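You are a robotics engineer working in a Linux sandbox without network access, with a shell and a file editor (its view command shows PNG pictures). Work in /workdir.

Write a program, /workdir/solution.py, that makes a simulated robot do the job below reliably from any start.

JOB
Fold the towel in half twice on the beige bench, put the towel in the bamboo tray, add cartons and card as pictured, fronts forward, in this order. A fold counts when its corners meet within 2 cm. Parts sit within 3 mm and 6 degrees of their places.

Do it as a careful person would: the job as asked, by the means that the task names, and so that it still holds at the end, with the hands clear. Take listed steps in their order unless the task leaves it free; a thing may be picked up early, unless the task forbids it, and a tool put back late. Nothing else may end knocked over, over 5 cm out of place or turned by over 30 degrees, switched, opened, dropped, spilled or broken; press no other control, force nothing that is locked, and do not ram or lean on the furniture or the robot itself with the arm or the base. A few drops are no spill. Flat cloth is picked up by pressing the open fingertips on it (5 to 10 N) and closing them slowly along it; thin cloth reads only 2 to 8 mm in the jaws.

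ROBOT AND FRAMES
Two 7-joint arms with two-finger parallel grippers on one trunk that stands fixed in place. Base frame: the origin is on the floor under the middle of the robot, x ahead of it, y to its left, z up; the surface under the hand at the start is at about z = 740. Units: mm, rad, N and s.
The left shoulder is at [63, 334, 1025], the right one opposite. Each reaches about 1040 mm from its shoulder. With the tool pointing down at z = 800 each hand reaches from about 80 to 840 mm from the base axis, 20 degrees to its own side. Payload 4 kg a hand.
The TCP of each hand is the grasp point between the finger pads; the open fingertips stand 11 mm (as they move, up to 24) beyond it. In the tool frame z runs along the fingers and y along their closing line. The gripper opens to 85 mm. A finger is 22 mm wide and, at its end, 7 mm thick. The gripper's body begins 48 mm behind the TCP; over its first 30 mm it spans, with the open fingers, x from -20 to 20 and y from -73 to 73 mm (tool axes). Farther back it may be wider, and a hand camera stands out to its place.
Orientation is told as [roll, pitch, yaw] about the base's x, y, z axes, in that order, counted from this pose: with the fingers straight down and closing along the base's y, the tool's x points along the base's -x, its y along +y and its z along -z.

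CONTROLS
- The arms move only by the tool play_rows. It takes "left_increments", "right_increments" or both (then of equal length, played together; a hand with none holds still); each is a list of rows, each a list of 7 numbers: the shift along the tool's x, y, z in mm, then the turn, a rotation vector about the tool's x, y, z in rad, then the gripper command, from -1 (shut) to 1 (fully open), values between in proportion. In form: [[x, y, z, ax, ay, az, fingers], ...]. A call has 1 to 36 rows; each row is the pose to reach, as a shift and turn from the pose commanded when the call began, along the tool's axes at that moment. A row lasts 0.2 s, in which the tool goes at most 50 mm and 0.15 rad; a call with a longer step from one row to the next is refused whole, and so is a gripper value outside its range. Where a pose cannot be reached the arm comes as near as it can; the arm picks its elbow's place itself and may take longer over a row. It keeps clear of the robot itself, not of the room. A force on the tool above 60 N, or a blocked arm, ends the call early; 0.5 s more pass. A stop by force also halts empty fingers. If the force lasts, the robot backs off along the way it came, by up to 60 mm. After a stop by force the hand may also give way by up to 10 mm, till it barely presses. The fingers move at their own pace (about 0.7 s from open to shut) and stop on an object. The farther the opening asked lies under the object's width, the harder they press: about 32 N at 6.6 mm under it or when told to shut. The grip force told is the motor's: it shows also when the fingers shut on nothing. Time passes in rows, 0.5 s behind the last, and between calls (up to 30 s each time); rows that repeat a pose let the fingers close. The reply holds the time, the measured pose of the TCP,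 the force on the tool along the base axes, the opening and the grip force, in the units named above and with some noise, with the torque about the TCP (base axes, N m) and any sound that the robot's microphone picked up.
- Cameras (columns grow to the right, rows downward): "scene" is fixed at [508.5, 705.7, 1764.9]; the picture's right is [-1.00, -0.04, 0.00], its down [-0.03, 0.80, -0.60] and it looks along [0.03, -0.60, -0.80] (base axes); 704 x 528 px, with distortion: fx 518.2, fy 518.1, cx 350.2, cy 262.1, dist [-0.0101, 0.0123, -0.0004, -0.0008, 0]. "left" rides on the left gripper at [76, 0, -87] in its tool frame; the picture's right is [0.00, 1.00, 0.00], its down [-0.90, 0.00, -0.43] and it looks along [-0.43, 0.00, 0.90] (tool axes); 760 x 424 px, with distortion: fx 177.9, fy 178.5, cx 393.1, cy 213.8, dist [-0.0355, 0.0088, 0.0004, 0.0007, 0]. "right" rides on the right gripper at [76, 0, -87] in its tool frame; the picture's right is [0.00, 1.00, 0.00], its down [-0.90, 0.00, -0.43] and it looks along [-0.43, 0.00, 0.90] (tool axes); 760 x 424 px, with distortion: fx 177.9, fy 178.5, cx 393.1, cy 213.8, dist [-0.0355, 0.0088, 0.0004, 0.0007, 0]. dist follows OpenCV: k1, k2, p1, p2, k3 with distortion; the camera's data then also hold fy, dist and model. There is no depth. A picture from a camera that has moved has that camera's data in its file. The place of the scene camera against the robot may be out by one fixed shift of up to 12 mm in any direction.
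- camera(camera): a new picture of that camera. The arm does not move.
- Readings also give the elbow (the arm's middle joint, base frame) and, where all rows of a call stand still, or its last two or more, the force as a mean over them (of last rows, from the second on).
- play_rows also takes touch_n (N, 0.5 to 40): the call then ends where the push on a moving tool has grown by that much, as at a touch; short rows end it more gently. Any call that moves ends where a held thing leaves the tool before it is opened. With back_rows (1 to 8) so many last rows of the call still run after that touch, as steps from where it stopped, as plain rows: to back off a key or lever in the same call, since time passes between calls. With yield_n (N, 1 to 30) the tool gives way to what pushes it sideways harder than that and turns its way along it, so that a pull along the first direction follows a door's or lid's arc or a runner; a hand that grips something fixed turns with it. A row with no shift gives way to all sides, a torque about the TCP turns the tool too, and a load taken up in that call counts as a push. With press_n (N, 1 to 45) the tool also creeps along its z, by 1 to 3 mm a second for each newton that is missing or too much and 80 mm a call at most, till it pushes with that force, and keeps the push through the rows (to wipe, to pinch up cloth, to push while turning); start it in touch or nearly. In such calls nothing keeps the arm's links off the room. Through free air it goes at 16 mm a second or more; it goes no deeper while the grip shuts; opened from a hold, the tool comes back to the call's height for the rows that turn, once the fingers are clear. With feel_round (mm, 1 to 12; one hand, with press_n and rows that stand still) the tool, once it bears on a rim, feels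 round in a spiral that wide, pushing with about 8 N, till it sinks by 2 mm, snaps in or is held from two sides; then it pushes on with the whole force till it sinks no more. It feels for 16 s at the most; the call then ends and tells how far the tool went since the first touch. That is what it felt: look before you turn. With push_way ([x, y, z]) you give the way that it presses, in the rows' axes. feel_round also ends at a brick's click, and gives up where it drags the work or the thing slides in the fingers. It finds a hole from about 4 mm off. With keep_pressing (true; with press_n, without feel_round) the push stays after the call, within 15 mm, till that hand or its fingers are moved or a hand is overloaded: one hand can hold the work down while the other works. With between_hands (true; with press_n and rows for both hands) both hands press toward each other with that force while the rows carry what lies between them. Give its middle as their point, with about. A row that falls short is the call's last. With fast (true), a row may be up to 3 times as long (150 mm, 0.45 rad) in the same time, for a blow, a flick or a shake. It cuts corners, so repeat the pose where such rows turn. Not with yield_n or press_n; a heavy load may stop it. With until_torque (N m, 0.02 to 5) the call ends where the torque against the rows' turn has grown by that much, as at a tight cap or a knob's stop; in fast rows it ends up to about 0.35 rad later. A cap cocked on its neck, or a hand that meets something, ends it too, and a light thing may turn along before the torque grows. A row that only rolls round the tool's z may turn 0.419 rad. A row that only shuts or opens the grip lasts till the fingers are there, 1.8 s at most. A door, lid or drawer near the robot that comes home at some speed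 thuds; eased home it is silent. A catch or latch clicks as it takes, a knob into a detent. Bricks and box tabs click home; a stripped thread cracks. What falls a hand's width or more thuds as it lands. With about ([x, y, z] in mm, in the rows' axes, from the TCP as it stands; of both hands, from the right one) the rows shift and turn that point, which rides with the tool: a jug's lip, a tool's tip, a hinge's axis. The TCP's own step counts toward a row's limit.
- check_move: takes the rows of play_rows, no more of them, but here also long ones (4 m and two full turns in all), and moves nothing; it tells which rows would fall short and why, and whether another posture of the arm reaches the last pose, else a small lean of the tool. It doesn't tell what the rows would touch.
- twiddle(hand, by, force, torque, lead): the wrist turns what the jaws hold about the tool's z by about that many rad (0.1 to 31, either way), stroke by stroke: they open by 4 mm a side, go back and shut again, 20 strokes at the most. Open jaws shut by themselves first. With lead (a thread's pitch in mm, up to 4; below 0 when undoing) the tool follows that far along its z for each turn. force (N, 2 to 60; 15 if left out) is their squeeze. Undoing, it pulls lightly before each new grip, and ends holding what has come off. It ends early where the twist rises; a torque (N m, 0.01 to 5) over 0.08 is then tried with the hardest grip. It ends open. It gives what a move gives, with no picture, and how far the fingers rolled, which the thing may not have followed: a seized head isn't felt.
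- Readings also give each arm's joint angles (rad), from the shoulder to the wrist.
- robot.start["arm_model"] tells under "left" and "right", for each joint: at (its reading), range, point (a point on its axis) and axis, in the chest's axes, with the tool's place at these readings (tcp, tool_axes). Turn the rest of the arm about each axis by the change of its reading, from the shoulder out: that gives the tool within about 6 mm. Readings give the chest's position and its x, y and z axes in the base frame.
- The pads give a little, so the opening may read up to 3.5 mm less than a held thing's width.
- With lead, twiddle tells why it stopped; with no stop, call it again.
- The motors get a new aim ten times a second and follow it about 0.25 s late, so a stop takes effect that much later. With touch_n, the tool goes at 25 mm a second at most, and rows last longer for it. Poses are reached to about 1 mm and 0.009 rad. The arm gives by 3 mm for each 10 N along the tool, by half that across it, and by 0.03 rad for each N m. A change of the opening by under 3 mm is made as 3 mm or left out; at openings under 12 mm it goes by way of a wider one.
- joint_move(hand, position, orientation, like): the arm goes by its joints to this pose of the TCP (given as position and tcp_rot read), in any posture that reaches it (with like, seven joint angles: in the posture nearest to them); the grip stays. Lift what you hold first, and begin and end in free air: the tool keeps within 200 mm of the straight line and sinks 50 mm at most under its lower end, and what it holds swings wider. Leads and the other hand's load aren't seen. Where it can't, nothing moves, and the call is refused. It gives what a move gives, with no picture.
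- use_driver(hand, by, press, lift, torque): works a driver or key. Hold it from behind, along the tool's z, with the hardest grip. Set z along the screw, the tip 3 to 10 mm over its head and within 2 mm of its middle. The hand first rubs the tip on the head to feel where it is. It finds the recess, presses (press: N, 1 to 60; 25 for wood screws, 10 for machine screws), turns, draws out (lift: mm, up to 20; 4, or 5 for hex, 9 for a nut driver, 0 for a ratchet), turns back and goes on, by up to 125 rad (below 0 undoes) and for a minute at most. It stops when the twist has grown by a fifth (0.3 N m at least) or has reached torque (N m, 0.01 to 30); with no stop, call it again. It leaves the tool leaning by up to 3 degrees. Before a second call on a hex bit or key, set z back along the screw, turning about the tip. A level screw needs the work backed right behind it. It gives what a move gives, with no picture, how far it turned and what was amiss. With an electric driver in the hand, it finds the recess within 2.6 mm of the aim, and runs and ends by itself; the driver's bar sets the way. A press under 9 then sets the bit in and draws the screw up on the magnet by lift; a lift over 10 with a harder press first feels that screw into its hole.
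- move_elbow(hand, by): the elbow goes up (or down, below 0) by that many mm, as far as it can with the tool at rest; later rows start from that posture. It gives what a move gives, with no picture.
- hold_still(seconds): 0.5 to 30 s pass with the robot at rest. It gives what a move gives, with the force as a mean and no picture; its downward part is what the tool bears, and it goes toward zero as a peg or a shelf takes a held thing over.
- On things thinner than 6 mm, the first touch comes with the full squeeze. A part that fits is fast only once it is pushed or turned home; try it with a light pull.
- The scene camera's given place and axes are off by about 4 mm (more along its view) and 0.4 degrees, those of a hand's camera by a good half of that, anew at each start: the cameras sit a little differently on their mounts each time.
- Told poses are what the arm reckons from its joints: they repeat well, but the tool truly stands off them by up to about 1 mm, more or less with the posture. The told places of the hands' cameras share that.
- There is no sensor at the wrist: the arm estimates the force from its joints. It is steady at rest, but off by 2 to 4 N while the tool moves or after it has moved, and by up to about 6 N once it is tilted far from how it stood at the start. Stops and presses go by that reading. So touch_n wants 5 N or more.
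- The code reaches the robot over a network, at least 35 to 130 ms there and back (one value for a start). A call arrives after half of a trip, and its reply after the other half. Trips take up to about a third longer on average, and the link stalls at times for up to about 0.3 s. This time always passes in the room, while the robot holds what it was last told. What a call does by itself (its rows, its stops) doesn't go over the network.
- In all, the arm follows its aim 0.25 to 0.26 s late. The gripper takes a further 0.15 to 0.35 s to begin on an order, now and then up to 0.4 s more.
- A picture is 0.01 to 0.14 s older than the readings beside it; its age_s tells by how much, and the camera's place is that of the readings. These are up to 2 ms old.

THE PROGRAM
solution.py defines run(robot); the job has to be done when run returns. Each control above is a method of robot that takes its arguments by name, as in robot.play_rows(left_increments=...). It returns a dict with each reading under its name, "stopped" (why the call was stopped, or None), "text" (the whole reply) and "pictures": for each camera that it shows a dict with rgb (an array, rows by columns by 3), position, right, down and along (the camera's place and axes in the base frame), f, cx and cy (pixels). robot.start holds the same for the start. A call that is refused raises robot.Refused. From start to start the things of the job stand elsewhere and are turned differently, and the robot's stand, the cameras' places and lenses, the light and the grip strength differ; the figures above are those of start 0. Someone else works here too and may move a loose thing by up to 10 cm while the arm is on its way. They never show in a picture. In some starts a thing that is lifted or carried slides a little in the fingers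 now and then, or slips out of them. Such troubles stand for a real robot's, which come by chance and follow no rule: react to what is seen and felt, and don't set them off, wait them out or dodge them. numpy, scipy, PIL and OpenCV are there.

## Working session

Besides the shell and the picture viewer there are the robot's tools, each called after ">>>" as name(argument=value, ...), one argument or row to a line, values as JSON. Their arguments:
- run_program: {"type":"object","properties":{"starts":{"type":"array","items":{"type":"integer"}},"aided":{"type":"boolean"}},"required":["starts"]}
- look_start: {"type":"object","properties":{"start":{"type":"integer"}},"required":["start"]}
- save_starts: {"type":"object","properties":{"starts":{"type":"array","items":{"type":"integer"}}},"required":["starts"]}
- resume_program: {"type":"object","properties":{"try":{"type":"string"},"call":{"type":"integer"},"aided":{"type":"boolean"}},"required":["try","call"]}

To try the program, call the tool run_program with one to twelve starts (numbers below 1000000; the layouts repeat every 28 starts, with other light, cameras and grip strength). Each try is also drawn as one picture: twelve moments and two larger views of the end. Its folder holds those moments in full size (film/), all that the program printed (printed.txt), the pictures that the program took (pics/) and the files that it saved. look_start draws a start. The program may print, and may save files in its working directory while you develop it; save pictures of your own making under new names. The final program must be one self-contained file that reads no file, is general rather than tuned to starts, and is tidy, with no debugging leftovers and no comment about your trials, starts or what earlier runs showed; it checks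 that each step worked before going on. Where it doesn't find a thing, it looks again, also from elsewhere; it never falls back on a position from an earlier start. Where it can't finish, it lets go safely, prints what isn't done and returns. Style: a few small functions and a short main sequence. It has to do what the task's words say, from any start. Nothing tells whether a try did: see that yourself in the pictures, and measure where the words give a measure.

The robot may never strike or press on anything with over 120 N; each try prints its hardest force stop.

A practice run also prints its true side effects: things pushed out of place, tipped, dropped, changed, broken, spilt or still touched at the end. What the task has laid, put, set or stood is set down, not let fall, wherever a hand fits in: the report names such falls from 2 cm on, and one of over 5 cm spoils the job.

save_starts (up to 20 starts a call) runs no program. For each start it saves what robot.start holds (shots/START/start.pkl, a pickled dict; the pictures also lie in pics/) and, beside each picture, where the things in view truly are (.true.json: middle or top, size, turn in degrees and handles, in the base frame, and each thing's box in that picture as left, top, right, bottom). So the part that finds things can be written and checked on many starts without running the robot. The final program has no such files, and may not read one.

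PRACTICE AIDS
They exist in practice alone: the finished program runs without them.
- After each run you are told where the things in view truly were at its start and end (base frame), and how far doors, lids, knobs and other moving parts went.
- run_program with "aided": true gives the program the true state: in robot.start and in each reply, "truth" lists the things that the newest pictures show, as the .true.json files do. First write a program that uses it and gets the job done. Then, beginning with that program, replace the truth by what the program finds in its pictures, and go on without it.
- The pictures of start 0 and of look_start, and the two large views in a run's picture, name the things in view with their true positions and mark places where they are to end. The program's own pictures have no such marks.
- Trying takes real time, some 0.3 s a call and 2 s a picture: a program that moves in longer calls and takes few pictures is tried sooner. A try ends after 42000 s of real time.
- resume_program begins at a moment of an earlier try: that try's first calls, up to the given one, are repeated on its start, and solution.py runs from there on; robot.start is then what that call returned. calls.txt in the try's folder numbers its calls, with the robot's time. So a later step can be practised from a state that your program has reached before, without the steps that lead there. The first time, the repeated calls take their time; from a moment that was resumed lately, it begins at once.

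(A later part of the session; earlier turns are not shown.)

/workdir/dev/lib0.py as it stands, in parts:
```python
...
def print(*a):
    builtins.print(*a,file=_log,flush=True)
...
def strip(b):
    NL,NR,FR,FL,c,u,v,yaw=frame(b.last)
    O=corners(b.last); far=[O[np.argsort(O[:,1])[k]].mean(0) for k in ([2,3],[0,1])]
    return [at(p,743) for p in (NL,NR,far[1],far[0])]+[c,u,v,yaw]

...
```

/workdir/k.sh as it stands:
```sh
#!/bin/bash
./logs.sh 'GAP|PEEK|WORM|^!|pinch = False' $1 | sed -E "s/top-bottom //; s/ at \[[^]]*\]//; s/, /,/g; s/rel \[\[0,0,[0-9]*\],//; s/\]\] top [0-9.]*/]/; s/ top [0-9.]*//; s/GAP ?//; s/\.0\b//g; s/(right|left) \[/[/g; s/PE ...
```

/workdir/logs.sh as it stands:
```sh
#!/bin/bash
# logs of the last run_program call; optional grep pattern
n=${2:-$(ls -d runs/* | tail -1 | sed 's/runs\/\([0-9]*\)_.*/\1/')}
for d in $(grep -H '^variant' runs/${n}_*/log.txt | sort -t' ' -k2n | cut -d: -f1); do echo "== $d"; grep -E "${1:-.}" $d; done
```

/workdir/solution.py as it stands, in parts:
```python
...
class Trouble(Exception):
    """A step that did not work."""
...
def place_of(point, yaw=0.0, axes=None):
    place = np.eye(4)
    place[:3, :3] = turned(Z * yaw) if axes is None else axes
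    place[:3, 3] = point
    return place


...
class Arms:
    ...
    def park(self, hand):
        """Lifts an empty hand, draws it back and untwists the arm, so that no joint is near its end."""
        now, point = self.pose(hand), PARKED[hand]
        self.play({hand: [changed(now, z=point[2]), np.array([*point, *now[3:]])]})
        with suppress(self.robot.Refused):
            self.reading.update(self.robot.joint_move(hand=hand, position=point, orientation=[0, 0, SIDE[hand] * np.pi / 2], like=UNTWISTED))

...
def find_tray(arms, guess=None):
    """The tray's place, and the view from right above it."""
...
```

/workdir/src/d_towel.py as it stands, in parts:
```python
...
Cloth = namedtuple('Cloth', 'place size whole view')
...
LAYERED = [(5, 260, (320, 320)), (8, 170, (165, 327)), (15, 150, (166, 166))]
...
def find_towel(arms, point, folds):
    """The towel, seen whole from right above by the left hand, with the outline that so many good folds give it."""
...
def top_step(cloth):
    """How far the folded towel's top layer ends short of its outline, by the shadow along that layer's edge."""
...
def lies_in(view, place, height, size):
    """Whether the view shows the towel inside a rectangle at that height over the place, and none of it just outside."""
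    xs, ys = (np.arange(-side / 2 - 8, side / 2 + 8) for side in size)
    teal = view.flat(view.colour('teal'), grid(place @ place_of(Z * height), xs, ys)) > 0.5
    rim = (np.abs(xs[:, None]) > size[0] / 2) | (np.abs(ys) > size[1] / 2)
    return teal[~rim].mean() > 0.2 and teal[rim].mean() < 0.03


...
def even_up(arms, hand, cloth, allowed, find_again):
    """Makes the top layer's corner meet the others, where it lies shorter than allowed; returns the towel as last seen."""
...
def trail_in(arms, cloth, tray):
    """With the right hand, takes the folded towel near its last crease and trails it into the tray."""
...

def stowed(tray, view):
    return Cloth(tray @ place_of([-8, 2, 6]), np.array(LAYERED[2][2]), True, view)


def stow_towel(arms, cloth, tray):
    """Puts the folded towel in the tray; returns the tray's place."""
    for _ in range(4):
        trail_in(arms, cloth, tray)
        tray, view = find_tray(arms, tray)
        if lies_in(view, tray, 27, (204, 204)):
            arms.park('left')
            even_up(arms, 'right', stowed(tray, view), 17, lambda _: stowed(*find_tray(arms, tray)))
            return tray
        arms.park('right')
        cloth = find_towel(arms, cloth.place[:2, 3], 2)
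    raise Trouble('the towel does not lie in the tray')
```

>>> run_program(
  starts=[672,673,674,675,676,677,678,679],
  aided=true,
)

```text
start 672: the program ran to its end; ended at 154 s after 69 calls; force stops 0; side effects: none; picture: runs/050_start672/film.png
truly, at the start (base frame, mm): towel middle [617.0, 112.0, 743.0], its own corners [[423.0, 222.0, 745.0], [506.0, -81.0, 743.0], [812.0, 5.0, 743.0], [728.0, 306.0, 743.0]], 100% lying open; beige bench top [815.0, -30.0, 740.0], turned -90.0 degrees; bamboo tray top [573.0, -252.0, 745.0], turned -90.0 degrees; price card middle [474.0, -442.0, 776.0], turned 169.0 degrees; small cream carton middle [756.0, -421.0, 785.0], turned 124.0 degrees; large wash carton middle [592.0, -397.0, 807.0], turned -86.0 degrees; price card rest middle [474.0, -442.0, 751.0], turned 169.0 degrees; bamboo tray middle [594.0, -252.0, 755.0], turned -90.0 degrees; header card middle [815.0, -689.0, 841.0], turned 0.0 degrees
truly, at the end (base frame, mm): towel middle [571.0, -229.0, 758.0], its own corners [[645.0, -150.0, 748.0], [642.0, -162.0, 767.0], [644.0, -155.0, 760.0], [648.0, -150.0, 753.0]], 26% lying open; bamboo tray top [573.0, -248.0, 745.0], turned -91.0 degrees; price card middle [474.0, -442.0, 776.0], turned 169.0 degrees; small cream carton middle [756.0, -421.0, 785.0], turned 124.0 degrees; large wash carton middle [592.0, -397.0, 807.0], turned -86.0 degrees; bamboo tray middle [593.0, -248.0, 755.0], turned -91.0 degrees; price card rest middle [474.0, -442.0, 751.0], turned 169.0 degrees

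start 673: the program ran to its end; ended at 155 s after 70 calls; force stops 0; side effects: none; picture: runs/050_start673/film.png
truly, at the start (base frame, mm): towel middle [524.0, 121.0, 743.0], its own corners [[333.0, 235.0, 745.0], [408.0, -69.0, 743.0], [716.0, 9.0, 743.0], [640.0, 312.0, 743.0]], 100% lying open; beige bench top [715.0, -30.0, 740.0], turned -90.0 degrees; bamboo tray top [473.0, -252.0, 745.0], turned -90.0 degrees; price card middle [403.0, -424.0, 776.0], turned 172.0 degrees; small cream carton middle [722.0, -379.0, 785.0], turned 31.0 degrees; large wash carton middle [497.0, -431.0, 807.0], turned 138.0 degrees; price card rest middle [403.0, -424.0, 751.0], turned 172.0 degrees; bamboo tray middle [494.0, -252.0, 755.0], turned -90.0 degrees; header card middle [715.0, -689.0, 841.0], turned 0.0 degrees
truly, at the end (base frame, mm): towel middle [469.0, -230.0, 758.0], its own corners [[541.0, -151.0, 748.0], [546.0, -168.0, 767.0], [538.0, -153.0, 760.0], [546.0, -150.0, 753.0]], 26% lying open; beige bench top [715.0, -30.0, 740.0], turned -90.0 degrees; bamboo tray top [473.0, -248.0, 745.0], turned -91.0 degrees; price card middle [403.0, -424.0, 776.0], turned 172.0 degrees; small cream carton middle [722.0, -379.0, 785.0], turned 31.0 degrees; large wash carton middle [497.0, -431.0, 807.0], turned 138.0 degrees; bamboo tray middle [493.0, -248.0, 755.0], turned -91.0 degrees; price card rest middle [403.0, -424.0, 751.0], turned 172.0 degrees

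start 674: the program ran to its end; ended at 160 s after 68 calls; force stops 0; side effects: none; picture: runs/050_start674/film.png
truly, at the start (base frame, mm): towel middle [651.0, 139.0, 743.0], its own corners [[453.0, 240.0, 745.0], [549.0, -59.0, 743.0], [851.0, 41.0, 743.0], [753.0, 338.0, 743.0]], 100% lying open; beige bench top [815.0, -30.0, 740.0], turned -90.0 degrees; bamboo tray top [573.0, -252.0, 745.0], turned -90.0 degrees; price card middle [493.0, -417.0, 776.0], turned -179.0 degrees; small cream carton middle [596.0, -431.0, 785.0], turned 150.0 degrees; large wash carton middle [499.0, -487.0, 807.0], turned -133.0 degrees; price card rest middle [493.0, -417.0, 751.0], turned -179.0 degrees; header card middle [815.0, -689.0, 841.0], turned 0.0 degrees; bamboo tray middle [594.0, -252.0, 755.0], turned -90.0 degrees; card rest middle [815.0, -710.0, 755.0], turned 0.0 degrees; new bud box middle [730.0, -835.0, 778.0], turned -86.0 degrees
truly, at the end (base frame, mm): towel middle [572.0, -254.0, 758.0], its own corners [[651.0, -184.0, 748.0], [639.0, -184.0, 767.0], [645.0, -182.0, 760.0], [657.0, -176.0, 753.0]], 26% lying open; beige bench top [815.0, -30.0, 740.0], turned -90.0 degrees; bamboo tray top [573.0, -252.0, 745.0], turned -90.0 degrees; price card middle [493.0, -417.0, 776.0], turned -179.0 degrees; small cream carton middle [596.0, -431.0, 785.0], turned 150.0 degrees; large wash carton middle [499.0, -487.0, 807.0], turned -133.0 degrees; bamboo tray middle [594.0, -252.0, 755.0], turned -90.0 degrees; price card rest middle [493.0, -417.0, 751.0], turned -179.0 degrees

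start 675: the program ran to its end; ended at 155 s after 69 calls; force stops 0; side effects: none; picture: runs/050_start675/film.png
truly, at the start (base frame, mm): towel middle [526.0, 126.0, 743.0], its own corners [[338.0, 245.0, 745.0], [405.0, -61.0, 743.0], [715.0, 9.0, 743.0], [647.0, 314.0, 743.0]], 100% lying open; beige bench top [715.0, -30.0, 740.0], turned -90.0 degrees; bamboo tray top [473.0, -252.0, 745.0], turned -90.0 degrees; price card middle [388.0, -424.0, 776.0], turned 162.0 degrees; small cream carton middle [663.0, -411.0, 785.0], turned 87.0 degrees; large wash carton middle [511.0, -423.0, 807.0], turned 144.0 degrees; price card rest middle [388.0, -424.0, 751.0], turned 162.0 degrees; bamboo tray middle [494.0, -252.0, 755.0], turned -90.0 degrees; header card middle [715.0, -689.0, 841.0], turned 0.0 degrees; card rest middle [715.0, -710.0, 755.0], turned 0.0 degrees
truly, at the end (base frame, mm): towel middle [469.0, -225.0, 758.0], its own corners [[533.0, -157.0, 748.0], [534.0, -165.0, 786.0], [532.0, -154.0, 786.0], [537.0, -153.0, 755.0]], 26% lying open; beige bench top [715.0, -30.0, 740.0], turned -90.0 degrees; bamboo tray top [473.0, -251.0, 745.0], turned -90.0 degrees; price card middle [388.0, -424.0, 776.0], turned 162.0 degrees; small cream carton middle [663.0, -411.0, 785.0], turned 87.0 degrees; large wash carton middle [511.0, -423.0, 807.0], turned 144.0 degrees; bamboo tray middle [494.0, -251.0, 755.0], turned -90.0 degrees; price card rest middle [388.0, -424.0, 751.0], turned 162.0 degrees

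start 676: the program ran to its end; ended at 177 s after 82 calls; force stops 0; side effects: none; picture: runs/050_start676/film.png
truly, at the start (base frame, mm): towel middle [578.0, 143.0, 743.0], its own corners [[384.0, 252.0, 745.0], [468.0, -51.0, 743.0], [772.0, 36.0, 747.0], [688.0, 337.0, 743.0]], 100% lying open; beige bench top [715.0, 20.0, 740.0], turned -90.0 degrees; bamboo tray top [473.0, -202.0, 745.0], turned -90.0 degrees; price card middle [404.0, -374.0, 776.0], turned -147.0 degrees; small cream carton middle [732.0, -422.0, 785.0], turned -94.0 degrees; large wash carton middle [579.0, -371.0, 807.0], turned -95.0 degrees; new bud box middle [630.0, -785.0, 778.0], turned -86.0 degrees; bamboo tray middle [494.0, -202.0, 755.0], turned -90.0 degrees; header card middle [715.0, -639.0, 841.0], turned 0.0 degrees; price card rest middle [404.0, -374.0, 751.0], turned -147.0 degrees
truly, at the end (base frame, mm): towel middle [469.0, -171.0, 758.0], its own corners [[537.0, -98.0, 748.0], [541.0, -102.0, 765.0], [525.0, -98.0, 760.0], [537.0, -98.0, 754.0]], 24% lying open; beige bench top [715.0, 20.0, 740.0], turned -90.0 degrees; bamboo tray top [472.0, -195.0, 745.0], turned -91.0 degrees; price card middle [404.0, -374.0, 776.0], turned -147.0 degrees; small cream carton middle [732.0, -422.0, 785.0], turned -94.0 degrees; large wash carton middle [579.0, -371.0, 807.0], turned -95.0 degrees; bamboo tray middle [493.0, -195.0, 755.0], turned -91.0 degrees; price card rest middle [404.0, -374.0, 751.0], turned -147.0 degrees; leaflet middle [900.0, -142.0, 873.0], turned -74.0 degrees

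start 677: the program ran to its end; ended at 164 s after 71 calls; force stops 0; side effects: none; picture: runs/050_start677/film.png
truly, at the start (base frame, mm): towel middle [650.0, 209.0, 743.0], its own corners [[480.0, 353.0, 745.0], [505.0, 40.0, 743.0], [822.0, 67.0, 743.0], [795.0, 379.0, 743.0]], 100% lying open; beige bench top [865.0, 20.0, 740.0], turned -90.0 degrees; bamboo tray top [623.0, -202.0, 745.0], turned -90.0 degrees; price card middle [555.0, -375.0, 776.0], turned 157.0 degrees; small cream carton middle [759.0, -373.0, 785.0], turned 21.0 degrees; large wash carton middle [654.0, -386.0, 807.0], turned -5.0 degrees
truly, at the end (base frame, mm): towel middle [622.0, -179.0, 757.0], its own corners [[693.0, -101.0, 748.0], [697.0, -113.0, 767.0], [692.0, -101.0, 760.0], [699.0, -101.0, 753.0]], 26% lying open; beige bench top [865.0, 20.0, 740.0], turned -90.0 degrees; bamboo tray top [623.0, -199.0, 745.0], turned -90.0 degrees; price card middle [555.0, -375.0, 776.0], turned 157.0 degrees; small cream carton middle [759.0, -373.0, 785.0], turned 21.0 degrees; large wash carton middle [654.0, -386.0, 807.0], turned -5.0 degrees; bamboo tray middle [643.0, -199.0, 755.0], turned -90.0 degrees; price card rest middle [555.0, -375.0, 751.0], turned 157.0 degrees

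start 678: the program ran to its end; ended at 150 s after 69 calls; force stops 0; side effects: none; picture: runs/050_start678/film.png
truly, at the start (base frame, mm): towel middle [623.0, 165.0, 743.0], its own corners [[454.0, 309.0, 745.0], [478.0, -4.0, 743.0], [795.0, 23.0, 743.0], [768.0, 334.0, 743.0]], 100% lying open; beige bench top [765.0, 20.0, 740.0], turned -90.0 degrees; bamboo tray top [523.0, -202.0, 745.0], turned -90.0 degrees; price card middle [552.0, -389.0, 776.0], turned 165.0 degrees; small cream carton middle [698.0, -367.0, 785.0], turned -73.0 degrees; large wash carton middle [422.0, -434.0, 807.0], turned -178.0 degrees; price card rest middle [552.0, -389.0, 751.0], turned 165.0 degrees; bamboo tray middle [544.0, -202.0, 755.0], turned -90.0 degrees; header card middle [765.0, -639.0, 841.0], turned 0.0 degrees
truly, at the end (base frame, mm): towel middle [521.0, -182.0, 758.0], its own corners [[583.0, -102.0, 748.0], [593.0, -112.0, 767.0], [588.0, -102.0, 759.0], [591.0, -101.0, 752.0]], 26% lying open; beige bench top [765.0, 20.0, 740.0], turned -90.0 degrees; bamboo tray top [523.0, -199.0, 745.0], turned -90.0 degrees; price card middle [552.0, -389.0, 776.0], turned 165.0 degrees; small cream carton middle [698.0, -367.0, 785.0], turned -73.0 degrees; large wash carton middle [422.0, -434.0, 807.0], turned -178.0 degrees; bamboo tray middle [543.0, -199.0, 755.0], turned -90.0 degrees; price card rest middle [552.0, -389.0, 751.0], turned 165.0 degrees; leaflet middle [925.0, -77.0, 873.0], turned -94.0 degrees

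start 679: the program ran to its end; ended at 155 s after 75 calls; force stops 0; side effects: none; picture: runs/050_start679/film.png
truly, at the start (base frame, mm): towel middle [504.0, 204.0, 743.0], its own corners [[318.0, 326.0, 745.0], [381.0, 18.0, 743.0], [692.0, 84.0, 743.0], [627.0, 390.0, 743.0]], 100% lying open; beige bench top [665.0, 20.0, 740.0], turned -90.0 degrees; bamboo tray top [423.0, -202.0, 745.0], turned -90.0 degrees; price card middle [328.0, -382.0, 776.0], turned -167.0 degrees; small cream carton middle [472.0, -424.0, 785.0], turned -136.0 degrees; large wash carton middle [609.0, -399.0, 807.0], turned -103.0 degrees; bamboo tray middle [444.0, -202.0, 755.0], turned -90.0 degrees; price card rest middle [328.0, -382.0, 751.0], turned -167.0 degrees
truly, at the end (base frame, mm): towel middle [424.0, -180.0, 758.0], its own corners [[497.0, -104.0, 748.0], [503.0, -126.0, 771.0], [501.0, -115.0, 769.0], [503.0, -104.0, 754.0]], 25% lying open; beige bench top [665.0, 20.0, 740.0], turned -90.0 degrees; bamboo tray top [423.0, -202.0, 745.0], turned -90.0 degrees; price card middle [328.0, -382.0, 776.0], turned -167.0 degrees; small cream carton middle [472.0, -424.0, 785.0], turned -136.0 degrees; large wash carton middle [609.0, -399.0, 807.0], turned -103.0 degrees; bamboo tray middle [444.0, -202.0, 755.0], turned -90.0 degrees; price card rest middle [328.0, -382.0, 751.0], turned -167.0 degrees
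```

```bash
cd /workdir; ./k.sh 050 | sed -E 's/(step [0-9]+ )\1+/\1/g; s/tray [0-9]+ [^ ]* //'
```

```text
672 1 [4,7,7] [5,6,5] fold2 19 [5,-12,21],[2,-2,14],[5,7,8] st 21 [-1,-19,27],[0,-8,20],[3,2,13] step 21 st 13 [-3,-12,27],[-1,-5,20],[3,0,13] step 9 
676 1 [4,9,7] [2,9,5] fold2 32 [5,-23,22],[-3,-9,15],[3,9,8] st 35 [10,-32,27],[3,-18,20],[1,2,14] step 19 st 24 [8,-22,26],[-2,-12,20],[0,1,14] step 21 st 16 [4,-4,25],[-12,0,20],[0,0,14] step 0 
675 1 [3,4,7] [8,5,5] fold2 31 [5,-26,22],[3,-12,14],[7,5,8] st 33 [5,-31,26],[4,-17,20],[3,2,13] step 20 st 12 [1,-8,46],[-1,3,46],[4,4,15] step 4 
673 1 [3,9,7] [4,8,5] fold2 23 [6,-14,21],[-8,4,15],[4,7,8] st 23 [6,-22,27],[-2,-5,20],[5,1,13] step 21 st 18 [5,-17,27],[-3,-2,20],[5,1,13] step 14 
678 1 [7,5,7] [7,8,4] fold2 24 [8,-17,21],[2,4,14],[8,7,7] st 22 [10,-20,26],[5,-1,19],[9,2,12] step 19 st 14 [10,-10,27],[5,0,19],[8,1,12] step 6 
677 1 [4,8,7] [5,8,5] fold2 18 [4,-9,21],[-5,7,15],[5,8,8] st 21 [8,-19,26],[1,0,19],[6,1,13] step 18 st 13 [4,-12,27],[-1,0,20],[6,0,13] step 7 
674 1 [4,9,7] [4,8,5] fold2 21 [-11,-4,22],[-11,2,15],[5,9,8] st 20 [-12,0,27],[-6,2,20],[6,8,13] step 9 
679 1 [6,9,7] [6,9,4] fold2 32 [9,-23,23],[0,-9,15],[6,9,7] st 35 [9,-31,26],[8,-19,19],[8,4,12] step 22 st 23 [6,-22,31],[4,-11,29],[6,0,14] step 17 
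```

```bash
cd /workdir; python3 - <<'E'
p='src/d_towel.py'; s=open(p).read()
a=s.index('def stowed')
s=s[:a]+'''def stowed(tray, view):
    """The folded towel as it lies in the tray."""
    return Cloth(tray @ place_of([-8, 2, 6]), np.array(LAYERED[2][2]), True, view)


def stow_towel(arms, cloth, tray):
    """Puts the folded towel in the tray; returns the tray's place."""
    for _ in range(4):
        trail_in(arms, cloth, tray)
        tray, view = find_tray(arms, tray)
        if lies_in(view, tray, 27, (204, 204)):
            arms.park('left')
            if top_step(even_up(arms, 'right', stowed(tray, view), 16, lambda _: stowed(*find_tray(arms, tray)))) > 20:
                print('Not done: the corners of the towel do not meet within 2 cm.')
            return tray
        arms.park('right')
        cloth = find_towel(arms, cloth.place[:2, 3], 2)
    raise Trouble('the towel does not lie in the tray')
'''
open(p,'w').write(s)
E
cat src/[a-f]_*.py > solution.py; python3 -m pyflakes solution.py; wc solution.py; grep -nE "open\(|truth|pickle|import " solution.py; awk 'length>135' solution.py | wc -l
cat > judge.py <<'E'
import sys,re,glob,ast,numpy as np
def things(line):
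    T={}
    for p in line.split('mm): ',1)[1].split('; '):
        m=re.match(r'(.*?) (middle|top) (\[[^]]*\])(.*)',p)
        if m: T[m[1]+(' top' if m[2]=='top' else '')]=(np.array(ast.literal_eval(m[3])),m[4])
    return T
def yaw(s): return float(re.search(r'turned (-?[\d.]+)',s)[1])
for line in sys.stdin:
    if line.startswith('start'): print(line[:150].strip())
    if line.startswith('truly, at the end'):
        T=things(line); O=np.array(ast.literal_eval(re.search(r'corners (\[\[.*\]\])',T['towel'][1])[1]))
        t,ty=T['bamboo tray top'][0],yaw(T['bamboo tray top'][1]); a=np.radians(ty+90); R=np.array([[np.cos(a),-np.sin(a)],[np.sin(a),np.cos(a)]])
        out=['gap %.1f'%max(np.linalg.norm(p[:2]-q[:2]) for p in O for q in O),'towel',((T['towel'][0]-t)[:2]@R).round().tolist()]
        for n,s in (('large wash carton',(137,-50)),('small cream carton',(137,42)),('price card',(-118,0))):
            out+=[n[:5],(((T[n][0]-t)[:2]@R-s).round(1).tolist(),T[n][0][2],yaw(T[n][1])-ty) if n in T else None]
        print('   ',*out)
E
ls runs/050_start672
```

```text
 1084  6839 53111 solution.py
2:import copy
3:from collections import namedtuple
4:from contextlib import suppress
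6:import cv2
7:import numpy as np
8:from scipy.spatial.transform import Rotation
4
calls.txt
film
film.png
log.txt
pics
printed.txt
shots.pkl
solution.py
python3.13: No module named pyflakes
```

>>> run_program(
  starts=[1000,1001,1002,1003,1004,1005,1006,1007,1008,1009,1010,1011],
)

```text
start 1000: the program ran to its end; ended at 257 s after 145 calls; force stops 0; side effects: none; picture: runs/051_start1000/film.png
truly, at the start (base frame, mm): towel middle [562.0, 146.0, 743.0], its own corners [[411.0, 309.0, 745.0], [398.0, -5.0, 743.0], [716.0, -15.0, 743.0], [726.0, 297.0, 743.0]], 100% lying open; beige bench top [765.0, 20.0, 740.0], turned -90.0 degrees; bamboo tray top [523.0, -202.0, 745.0], turned -90.0 degrees; price card middle [511.0, -384.0, 776.0], turned 176.0 degrees; small cream carton middle [737.0, -341.0, 785.0], turned -87.0 degrees; large wash carton middle [633.0, -369.0, 807.0], turned 56.0 degrees; new bud box middle [680.0, -785.0, 778.0], turned -86.0 degrees; bamboo tray middle [544.0, -202.0, 755.0], turned -90.0 degrees
truly, at the end (base frame, mm): towel middle [524.0, -202.0, 758.0], its own corners [[595.0, -125.0, 748.0], [597.0, -135.0, 766.0], [599.0, -124.0, 759.0], [599.0, -125.0, 753.0]], 25% lying open; beige bench top [765.0, 20.0, 740.0], turned -90.0 degrees; price card middle [404.0, -201.0, 777.0], turned -90.0 degrees; small cream carton middle [659.0, -160.0, 791.0], turned -90.0 degrees; large wash carton middle [660.0, -251.0, 813.0], turned -90.0 degrees; price card rest middle [511.0, -384.0, 751.0], turned 176.0 degrees; header card middle [765.0, -639.0, 841.0], turned 0.0 degrees

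start 1001: the program ran to its end; ended at 312 s after 167 calls; force stops 0; side effects: none; picture: runs/051_start1001/film.png
truly, at the start (base frame, mm): towel middle [448.0, 75.0, 743.0], its own corners [[290.0, 231.0, 745.0], [291.0, -83.0, 743.0], [609.0, -80.0, 743.0], [606.0, 233.0, 743.0]], 100% lying open; beige bench top [665.0, -30.0, 740.0], turned -90.0 degrees; bamboo tray top [423.0, -252.0, 745.0], turned -90.0 degrees; price card middle [313.0, -409.0, 776.0], turned -176.0 degrees; small cream carton middle [763.0, -422.0, 785.0], turned 20.0 degrees; large wash carton middle [449.0, -455.0, 807.0], turned 78.0 degrees; price card rest middle [313.0, -409.0, 751.0], turned -176.0 degrees; bamboo tray middle [444.0, -252.0, 755.0], turned -90.0 degrees; header card middle [665.0, -689.0, 841.0], turned 0.0 degrees
truly, at the end (base frame, mm): towel middle [423.0, -250.0, 758.0], its own corners [[496.0, -170.0, 748.0], [488.0, -179.0, 766.0], [492.0, -168.0, 760.0], [498.0, -169.0, 754.0]], 25% lying open; beige bench top [665.0, -30.0, 740.0], turned -90.0 degrees; bamboo tray top [423.0, -252.0, 745.0], turned -90.0 degrees; price card middle [305.0, -253.0, 777.0], turned -90.0 degrees; small cream carton middle [560.0, -210.0, 791.0], turned -90.0 degrees; large wash carton middle [560.0, -302.0, 813.0], turned -90.0 degrees; price card rest middle [313.0, -409.0, 751.0], turned -174.0 degrees; header card middle [665.0, -689.0, 841.0], turned 0.0 degrees; bamboo tray middle [443.0, -252.0, 755.0], turned -90.0 degrees; lane divider middle [665.0, -730.0, 798.0], turned 0.0 degrees; card rest middle [665.0, -710.0, 755.0], turned 0.0 degrees

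start 1002: the program ran to its end; ended at 239 s after 143 calls; force stops 0; side effects: none; picture: runs/051_start1002/film.png
truly, at the start (base frame, mm): towel middle [567.0, 288.0, 743.0], its own corners [[367.0, 386.0, 745.0], [468.0, 89.0, 743.0], [768.0, 192.0, 743.0], [667.0, 488.0, 743.0]], 100% lying open; beige bench top [715.0, 120.0, 740.0], turned -90.0 degrees; bamboo tray top [473.0, -102.0, 745.0], turned -90.0 degrees; price card middle [448.0, -255.0, 776.0], turned 164.0 degrees; small cream carton middle [695.0, -156.0, 785.0], turned 4.0 degrees; large wash carton middle [575.0, -275.0, 807.0], turned 112.0 degrees; price card rest middle [448.0, -255.0, 751.0], turned 164.0 degrees; bamboo tray middle [494.0, -102.0, 755.0], turned -90.0 degrees; leaflet middle [927.0, 36.0, 873.0], turned -87.0 degrees
truly, at the end (base frame, mm): towel middle [473.0, -101.0, 760.0], its own corners [[550.0, -40.0, 748.0], [542.0, -28.0, 769.0], [547.0, -24.0, 759.0], [555.0, -32.0, 753.0]], 23% lying open; beige bench top [715.0, 120.0, 740.0], turned -90.0 degrees; bamboo tray top [473.0, -102.0, 745.0], turned -90.0 degrees; price card middle [354.0, -101.0, 777.0], turned -90.0 degrees; small cream carton middle [610.0, -60.0, 791.0], turned -90.0 degrees; large wash carton middle [611.0, -152.0, 813.0], turned -90.0 degrees; header card middle [715.0, -539.0, 841.0], turned 0.0 degrees; price card rest middle [448.0, -255.0, 751.0], turned 165.0 degrees; new bud box middle [630.0, -685.0, 778.0], turned -86.0 degrees; lane divider middle [715.0, -580.0, 798.0], turned 0.0 degrees; card rest middle [715.0, -560.0, 755.0], turned 0.0 degrees

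start 1003: the program ran to its end; ended at 299 s after 179 calls; force stops 0; side effects: none; picture: runs/051_start1003/film.png
truly, at the start (base frame, mm): towel middle [612.0, 263.0, 743.0], its own corners [[449.0, 414.0, 745.0], [460.0, 100.0, 743.0], [777.0, 113.0, 743.0], [765.0, 426.0, 743.0]], 100% lying open; beige bench top [765.0, 120.0, 740.0], turned -90.0 degrees; bamboo tray top [523.0, -102.0, 745.0], turned -90.0 degrees; price card middle [431.0, -293.0, 776.0], turned 169.0 degrees; small cream carton middle [548.0, -267.0, 785.0], turned -158.0 degrees; large wash carton middle [704.0, -270.0, 807.0], turned 51.0 degrees; price card rest middle [431.0, -293.0, 751.0], turned 169.0 degrees; bamboo tray middle [544.0, -102.0, 755.0], turned -90.0 degrees
truly, at the end (base frame, mm): towel middle [521.0, -80.0, 757.0], its own corners [[592.0, -2.0, 748.0], [600.0, -17.0, 766.0], [596.0, -1.0, 759.0], [600.0, -2.0, 753.0]], 26% lying open; beige bench top [765.0, 120.0, 740.0], turned -90.0 degrees; bamboo tray top [523.0, -99.0, 745.0], turned -91.0 degrees; price card middle [404.0, -97.0, 777.0], turned -90.0 degrees; small cream carton middle [659.0, -58.0, 791.0], turned -91.0 degrees; large wash carton middle [658.0, -151.0, 813.0], turned -91.0 degrees; price card rest middle [431.0, -292.0, 751.0], turned 170.0 degrees; header card middle [765.0, -539.0, 841.0], turned 0.0 degrees; new bud box middle [680.0, -685.0, 778.0], turned -86.0 degrees

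start 1004: the program ran to its end; ended at 250 s after 133 calls; force stops 0; side effects: none; picture: runs/051_start1004/film.png
truly, at the start (base frame, mm): towel middle [568.0, 138.0, 743.0], its own corners [[395.0, 278.0, 745.0], [427.0, -35.0, 743.0], [743.0, 0.0, 743.0], [709.0, 311.0, 743.0]], 100% lying open; beige bench top [765.0, 20.0, 740.0], turned -90.0 degrees; bamboo tray top [523.0, -202.0, 745.0], turned -90.0 degrees; price card middle [418.0, -363.0, 776.0], turned 161.0 degrees; small cream carton middle [650.0, -415.0, 785.0], turned 19.0 degrees; large wash carton middle [539.0, -364.0, 807.0], turned 37.0 degrees; price card rest middle [418.0, -363.0, 751.0], turned 161.0 degrees; header card middle [765.0, -639.0, 841.0], turned 0.0 degrees; bamboo tray middle [544.0, -202.0, 755.0], turned -90.0 degrees; lane divider middle [765.0, -680.0, 798.0], turned 0.0 degrees; card rest middle [765.0, -660.0, 755.0], turned 0.0 degrees; new bud box middle [680.0, -785.0, 778.0], turned -86.0 degrees
truly, at the end (base frame, mm): towel middle [522.0, -202.0, 758.0], its own corners [[591.0, -124.0, 748.0], [592.0, -132.0, 768.0], [588.0, -118.0, 760.0], [599.0, -121.0, 753.0]], 25% lying open; beige bench top [765.0, 20.0, 740.0], turned -90.0 degrees; bamboo tray top [523.0, -202.0, 745.0], turned -90.0 degrees; price card middle [405.0, -201.0, 777.0], turned -90.0 degrees; small cream carton middle [659.0, -159.0, 791.0], turned -90.0 degrees; large wash carton middle [660.0, -252.0, 813.0], turned -90.0 degrees; price card rest middle [419.0, -362.0, 751.0], turned 162.0 degrees; header card middle [765.0, -639.0, 841.0], turned 0.0 degrees; bamboo tray middle [544.0, -202.0, 755.0], turned -90.0 degrees

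start 1005: the program ran to its end; ended at 253 s after 157 calls; force stops 0; side effects: none; picture: runs/051_start1005/film.png
truly, at the start (base frame, mm): towel middle [501.0, 245.0, 743.0], its own corners [[319.0, 372.0, 745.0], [373.0, 63.0, 743.0], [685.0, 120.0, 743.0], [630.0, 428.0, 743.0]], 100% lying open; beige bench top [715.0, 120.0, 740.0], turned -90.0 degrees; bamboo tray top [473.0, -102.0, 745.0], turned -90.0 degrees; price card middle [409.0, -290.0, 776.0], turned -179.0 degrees; small cream carton middle [705.0, -201.0, 785.0], turned -178.0 degrees; large wash carton middle [557.0, -271.0, 807.0], turned -87.0 degrees; price card rest middle [409.0, -290.0, 751.0], turned -179.0 degrees; bamboo tray middle [494.0, -102.0, 755.0], turned -90.0 degrees; header card middle [715.0, -539.0, 841.0], turned 0.0 degrees
truly, at the end (base frame, mm): towel middle [472.0, -98.0, 758.0], its own corners [[539.0, -18.0, 748.0], [537.0, -19.0, 768.0], [536.0, -12.0, 759.0], [540.0, -15.0, 754.0]], 25% lying open; beige bench top [715.0, 120.0, 740.0], turned -90.0 degrees; bamboo tray top [473.0, -102.0, 745.0], turned -90.0 degrees; price card middle [354.0, -102.0, 777.0], turned -90.0 degrees; small cream carton middle [610.0, -60.0, 791.0], turned -90.0 degrees; large wash carton middle [610.0, -150.0, 813.0], turned -90.0 degrees; price card rest middle [409.0, -291.0, 751.0], turned -177.0 degrees; header card middle [715.0, -539.0, 841.0], turned 0.0 degrees; new bud box middle [630.0, -685.0, 778.0], turned -86.0 degrees; lane divider middle [715.0, -580.0, 798.0], turned 0.0 degrees; card rest middle [715.0, -560.0, 755.0], turned 0.0 degrees

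start 1006: the program ran to its end; ended at 237 s after 132 calls; force stops 0; side effects: none; picture: runs/051_start1006/film.png
truly, at the start (base frame, mm): towel middle [561.0, 129.0, 743.0], its own corners [[389.0, 270.0, 745.0], [419.0, -43.0, 743.0], [735.0, -10.0, 743.0], [703.0, 301.0, 743.0]], 100% lying open; beige bench top [765.0, -30.0, 740.0], turned -90.0 degrees; bamboo tray top [523.0, -252.0, 745.0], turned -90.0 degrees; price card middle [415.0, -432.0, 776.0], turned -175.0 degrees; small cream carton middle [741.0, -414.0, 785.0], turned -52.0 degrees; large wash carton middle [558.0, -434.0, 807.0], turned -28.0 degrees; price card rest middle [415.0, -432.0, 751.0], turned -175.0 degrees; bamboo tray middle [544.0, -252.0, 755.0], turned -90.0 degrees; header card middle [765.0, -689.0, 841.0], turned 0.0 degrees
truly, at the end (base frame, mm): towel middle [522.0, -249.0, 758.0], its own corners [[591.0, -177.0, 748.0], [590.0, -173.0, 768.0], [594.0, -168.0, 759.0], [599.0, -171.0, 752.0]], 25% lying open; beige bench top [765.0, -30.0, 740.0], turned -90.0 degrees; bamboo tray top [523.0, -252.0, 745.0], turned -90.0 degrees; price card middle [406.0, -253.0, 777.0], turned -90.0 degrees; small cream carton middle [661.0, -209.0, 791.0], turned -90.0 degrees; large wash carton middle [661.0, -302.0, 813.0], turned -90.0 degrees; price card rest middle [415.0, -431.0, 751.0], turned -174.0 degrees; bamboo tray middle [544.0, -252.0, 755.0], turned -90.0 degrees

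start 1007: the program ran to its end; ended at 269 s after 169 calls; force stops 0; side effects: none; picture: runs/051_start1007/film.png
truly, at the start (base frame, mm): towel middle [457.0, 261.0, 743.0], its own corners [[269.0, 380.0, 745.0], [336.0, 74.0, 743.0], [646.0, 144.0, 743.0], [578.0, 449.0, 743.0]], 100% lying open; beige bench top [665.0, 120.0, 740.0], turned -90.0 degrees; bamboo tray top [423.0, -102.0, 745.0], turned -90.0 degrees; price card middle [392.0, -263.0, 776.0], turned -167.0 degrees; small cream carton middle [638.0, -285.0, 785.0], turned 172.0 degrees; large wash carton middle [556.0, -251.0, 807.0], turned -78.0 degrees; price card rest middle [392.0, -263.0, 751.0], turned -167.0 degrees; header card middle [665.0, -539.0, 841.0], turned 0.0 degrees; bamboo tray middle [444.0, -102.0, 755.0], turned -90.0 degrees; card rest middle [665.0, -560.0, 755.0], turned 0.0 degrees; leaflet middle [846.0, 16.0, 873.0], turned -98.0 degrees; new bud box middle [580.0, -685.0, 778.0], turned -86.0 degrees
truly, at the end (base frame, mm): towel middle [419.0, -99.0, 758.0], its own corners [[482.0, -18.0, 748.0], [492.0, -30.0, 766.0], [491.0, -17.0, 758.0], [491.0, -17.0, 752.0]], 25% lying open; beige bench top [665.0, 120.0, 740.0], turned -90.0 degrees; bamboo tray top [423.0, -102.0, 745.0], turned -90.0 degrees; price card middle [304.0, -103.0, 777.0], turned -90.0 degrees; small cream carton middle [560.0, -60.0, 791.0], turned -90.0 degrees; large wash carton middle [561.0, -152.0, 813.0], turned -90.0 degrees; header card middle [665.0, -539.0, 841.0], turned 0.0 degrees; new bud box middle [580.0, -685.0, 778.0], turned -86.0 degrees; price card rest middle [391.0, -261.0, 751.0], turned -165.0 degrees; lane divider middle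 [665.0, -580.0, 798.0], turned 0.0 degrees; card rest middle [665.0, -560.0, 755.0], turned 0.0 degrees; new bud box middle [668.0, -685.0, 778.0], turned 93.0 degrees

start 1008: the program ran to its end; ended at 288 s after 160 calls; force stops 0; side effects: none; picture: runs/051_start1008/film.png
truly, at the start (base frame, mm): towel middle [617.0, 112.0, 743.0], its own corners [[423.0, 222.0, 745.0], [506.0, -81.0, 743.0], [812.0, 5.0, 743.0], [728.0, 306.0, 743.0]], 100% lying open; beige bench top [815.0, -30.0, 740.0], turned -90.0 degrees; bamboo tray top [573.0, -252.0, 745.0], turned -90.0 degrees; price card middle [474.0, -442.0, 776.0], turned 169.0 degrees; small cream carton middle [756.0, -421.0, 785.0], turned 124.0 degrees; large wash carton middle [592.0, -397.0, 807.0], turned -86.0 degrees; price card rest middle [474.0, -442.0, 751.0], turned 169.0 degrees
truly, at the end (base frame, mm): towel middle [573.0, -252.0, 758.0], its own corners [[644.0, -174.0, 748.0], [643.0, -182.0, 767.0], [640.0, -170.0, 760.0], [648.0, -172.0, 753.0]], 25% lying open; beige bench top [815.0, -30.0, 740.0], turned -90.0 degrees; bamboo tray top [573.0, -252.0, 745.0], turned -90.0 degrees; price card middle [455.0, -252.0, 777.0], turned -90.0 degrees; small cream carton middle [710.0, -210.0, 791.0], turned -90.0 degrees; large wash carton middle [711.0, -302.0, 813.0], turned -89.0 degrees; price card rest middle [473.0, -444.0, 751.0], turned 168.0 degrees; bamboo tray middle [594.0, -252.0, 755.0], turned -90.0 degrees

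start 1009: the program ran to its end; ended at 251 s after 141 calls; force stops 0; side effects: none; picture: runs/051_start1009/film.png
truly, at the start (base frame, mm): towel middle [524.0, 121.0, 743.0], its own corners [[333.0, 235.0, 745.0], [408.0, -69.0, 743.0], [716.0, 9.0, 743.0], [640.0, 312.0, 743.0]], 100% lying open; beige bench top [715.0, -30.0, 740.0], turned -90.0 degrees; bamboo tray top [473.0, -252.0, 745.0], turned -90.0 degrees; price card middle [403.0, -424.0, 776.0], turned 172.0 degrees; small cream carton middle [722.0, -379.0, 785.0], turned 31.0 degrees; large wash carton middle [497.0, -431.0, 807.0], turned 138.0 degrees; header card middle [715.0, -689.0, 841.0], turned 0.0 degrees; price card rest middle [403.0, -424.0, 751.0], turned 172.0 degrees; lane divider middle [715.0, -730.0, 798.0], turned 0.0 degrees; card rest middle [715.0, -710.0, 755.0], turned 0.0 degrees; bamboo tray middle [494.0, -252.0, 755.0], turned -90.0 degrees; new bud box middle [630.0, -835.0, 778.0], turned -86.0 degrees; new bud box middle [718.0, -835.0, 778.0], turned 93.0 degrees
truly, at the end (base frame, mm): towel middle [472.0, -249.0, 758.0], its own corners [[544.0, -182.0, 748.0], [541.0, -175.0, 768.0], [548.0, -171.0, 758.0], [547.0, -172.0, 753.0]], 25% lying open; beige bench top [715.0, -30.0, 740.0], turned -90.0 degrees; bamboo tray top [473.0, -252.0, 745.0], turned -90.0 degrees; price card middle [354.0, -252.0, 777.0], turned -90.0 degrees; small cream carton middle [610.0, -209.0, 791.0], turned -90.0 degrees; large wash carton middle [610.0, -300.0, 813.0], turned -90.0 degrees; price card rest middle [403.0, -425.0, 751.0], turned 170.0 degrees; bamboo tray middle [494.0, -252.0, 755.0], turned -90.0 degrees; header card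 middle [715.0, -689.0, 841.0], turned 0.0 degrees

start 1010: the program ran to its end; ended at 251 s after 143 calls; force stops 0; side effects: none; picture: runs/051_start1010/film.png
truly, at the start (base frame, mm): towel middle [651.0, 139.0, 743.0], its own corners [[453.0, 240.0, 745.0], [549.0, -59.0, 743.0], [851.0, 41.0, 743.0], [753.0, 338.0, 743.0]], 100% lying open; beige bench top [815.0, -30.0, 740.0], turned -90.0 degrees; bamboo tray top [573.0, -252.0, 745.0], turned -90.0 degrees; price card middle [493.0, -417.0, 776.0], turned -179.0 degrees; small cream carton middle [596.0, -431.0, 785.0], turned 150.0 degrees; large wash carton middle [499.0, -487.0, 807.0], turned -133.0 degrees; price card rest middle [493.0, -417.0, 751.0], turned -179.0 degrees; bamboo tray middle [594.0, -252.0, 755.0], turned -90.0 degrees
truly, at the end (base frame, mm): towel middle [572.0, -248.0, 760.0], its own corners [[641.0, -176.0, 748.0], [648.0, -185.0, 767.0], [646.0, -171.0, 759.0], [649.0, -174.0, 753.0]], 23% lying open; beige bench top [815.0, -30.0, 740.0], turned -90.0 degrees; bamboo tray top [573.0, -252.0, 745.0], turned -90.0 degrees; price card middle [455.0, -252.0, 777.0], turned -90.0 degrees; small cream carton middle [710.0, -210.0, 791.0], turned -90.0 degrees; large wash carton middle [711.0, -301.0, 813.0], turned -90.0 degrees; price card rest middle [493.0, -416.0, 751.0], turned -178.0 degrees; bamboo tray middle [594.0, -252.0, 755.0], turned -90.0 degrees

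start 1011: the program ran to its end; ended at 252 s after 142 calls; force stops 0; side effects: towel card on the floor; picture: runs/051_start1011/film.png
truly, at the start (base frame, mm): towel middle [526.0, 126.0, 743.0], its own corners [[339.0, 245.0, 745.0], [405.0, -61.0, 743.0], [715.0, 8.0, 743.0], [647.0, 314.0, 743.0]], 100% lying open; beige bench top [715.0, -30.0, 740.0], turned -90.0 degrees; bamboo tray top [473.0, -252.0, 745.0], turned -90.0 degrees; price card middle [387.0, -425.0, 776.0], turned 162.0 degrees; small cream carton middle [663.0, -412.0, 785.0], turned 87.0 degrees; large wash carton middle [511.0, -424.0, 807.0], turned 144.0 degrees; header card middle [715.0, -689.0, 841.0], turned 0.0 degrees; price card rest middle [387.0, -425.0, 751.0], turned 162.0 degrees; lane divider middle [715.0, -730.0, 798.0], turned 0.0 degrees; card rest middle [715.0, -710.0, 755.0], turned 0.0 degrees; bamboo tray middle [494.0, -252.0, 755.0], turned -90.0 degrees; new bud box middle [630.0, -835.0, 778.0], turned -86.0 degrees; new bud box middle [718.0, -835.0, 778.0], turned 93.0 degrees
truly, at the end (base frame, mm): towel middle [472.0, -250.0, 760.0], its own corners [[540.0, -174.0, 748.0], [541.0, -181.0, 767.0], [538.0, -168.0, 759.0], [542.0, -168.0, 753.0]], 23% lying open; beige bench top [715.0, -30.0, 740.0], turned -90.0 degrees; bamboo tray top [473.0, -252.0, 745.0], turned -90.0 degrees; price card middle [185.0, -278.0, 1.0], turned -119.0 degrees; small cream carton middle [610.0, -210.0, 791.0], turned -90.0 degrees; large wash carton middle [609.0, -302.0, 813.0], turned -90.0 degrees; price card rest middle [387.0, -425.0, 751.0], turned 161.0 degrees; bamboo tray middle [493.0, -252.0, 755.0], turned -90.0 degrees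; header card middle [715.0, -689.0, 841.0], turned 0.0 degrees
Not done: add the price card (the price card was not found).
```

```bash
cd /workdir/runs/051_start1011; tail -48 calls.txt | cut -c1-220; ls pics | tail -30; cat printed.txt
```

```text
95 189.8 s play_rows
96 189.9 s camera
97 196.3 s play_rows
98 196.4 s camera
99 197.4 s play_rows
100 197.5 s camera
101 198.6 s play_rows
102 198.7 s camera
103 201.8 s play_rows
104 202.0 s camera
105 203.3 s play_rows
106 204.8 s play_rows
107 206.7 s play_rows
108 206.8 s camera
109 208.2 s play_rows
110 208.3 s camera
111 210.1 s play_rows
112 210.3 s camera
113 214.9 s play_rows
114 215.0 s camera
115 216.7 s play_rows
116 219.1 s play_rows
117 220.3 s play_rows
118 222.1 s play_rows
119 222.2 s camera
120 226.3 s play_rows
121 227.7 s play_rows
122 229.1 s play_rows
123 231.1 s play_rows
124 231.2 s camera
125 232.7 s play_rows
126 232.8 s camera
127 235.3 s play_rows
128 235.4 s camera
129 238.2 s play_rows
130 238.4 s camera
131 240.4 s play_rows
132 240.5 s camera
133 243.1 s play_rows
134 243.2 s camera
135 245.1 s play_rows
136 245.2 s camera
137 246.1 s play_rows
138 247.1 s play_rows
139 248.0 s joint_move
140 248.8 s play_rows
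141 250.6 s play_rows
142 251.8 s joint_move
125_right.json
125_right.png
127_right.json
127_right.png
129_right.json
129_right.png
134_right.json
134_right.png
136_right.json
136_right.png
138_right.json
138_right.png
140_right.json
140_right.png
146_right.json
146_right.png
152_right.json
152_right.png
154_right.json
154_right.png
156_right.json
156_right.png
158_right.json
158_right.png
160_right.json
160_right.png
162_right.json
162_right.png
165_right.json
165_right.png
Not done: add the price card (the price card was not found).
```

View /workdir/runs/051_start1011/film.png

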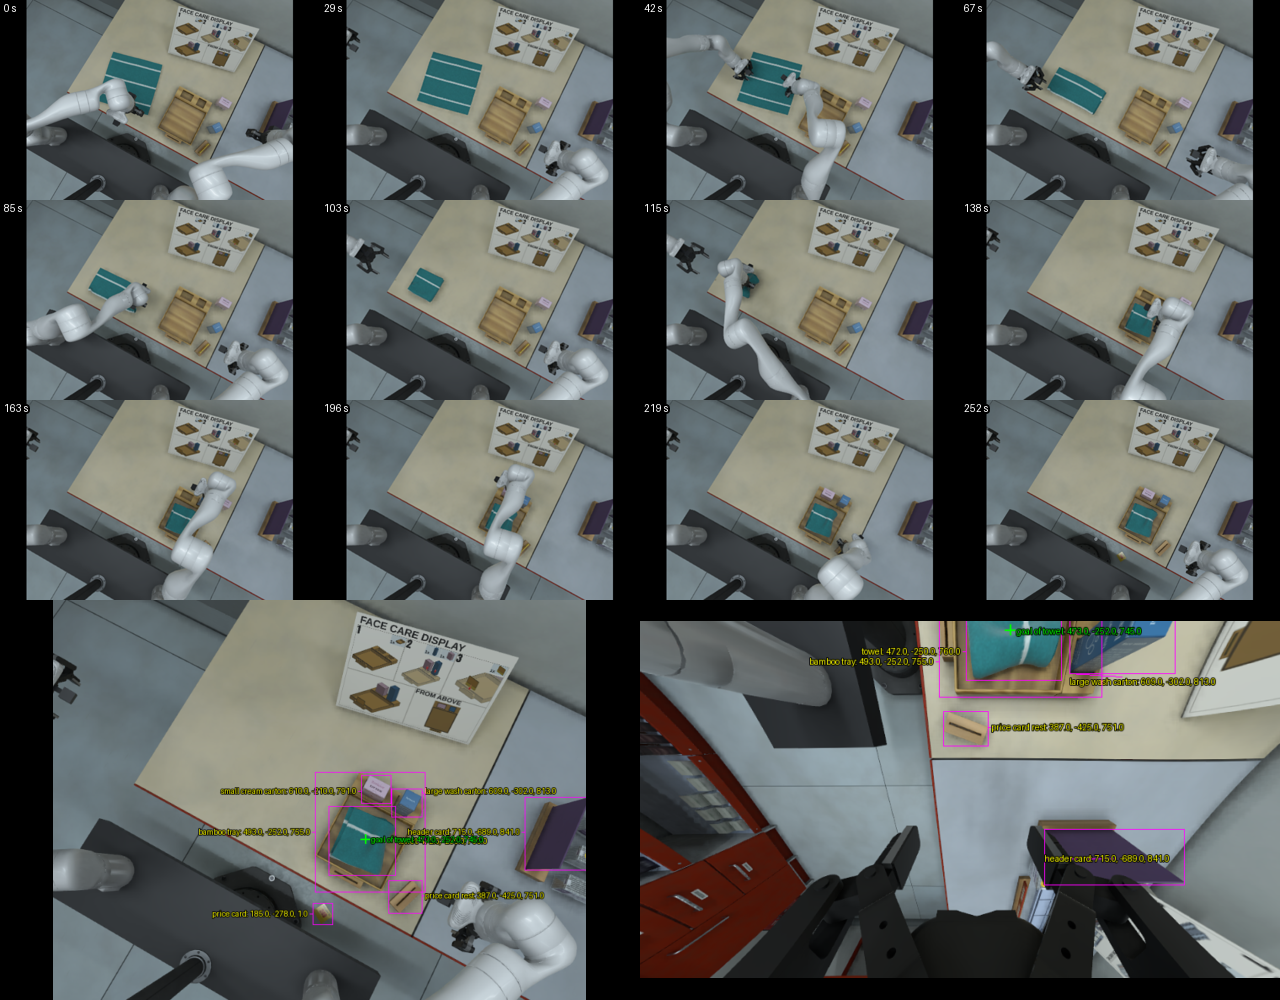

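```bash
cd /workdir/runs/051_start1011; python3 - <<'E'
import cv2,numpy as np
ims=[cv2.imread('pics/%s_right.png'%n) for n in ('138','140','146','152')]
cv2.imwrite('/workdir/v/a.png',np.vstack([np.hstack(ims[:2]),np.hstack(ims[2:])]))
E
cat pics/146_right.json | head -c 600; ls film; ls
```

```text
{"position": [458.9, -448.3, 951.1], "right": [-0.3263, -0.9453, 0.0002], "down": [-0.8533, 0.2947, 0.4302], "along": [-0.4067, 0.1403, -0.9027], "f": 177.9, "cx": 393.1, "cy": 213.8, "fy": 178.5, "dist": [-0.0355, 0.0088, 0.0004, 0.0007, 0], "model": "radial", "age_s": 0.026}00_0s.png
01_29s.png
02_42s.png
03_67s.png
04_85s.png
05_103s.png
06_115s.png
07_138s.png
08_163s.png
09_196s.png
10_219s.png
11_252s.png
calls.txt
film
film.png
pics
printed.txt
solution.py
```

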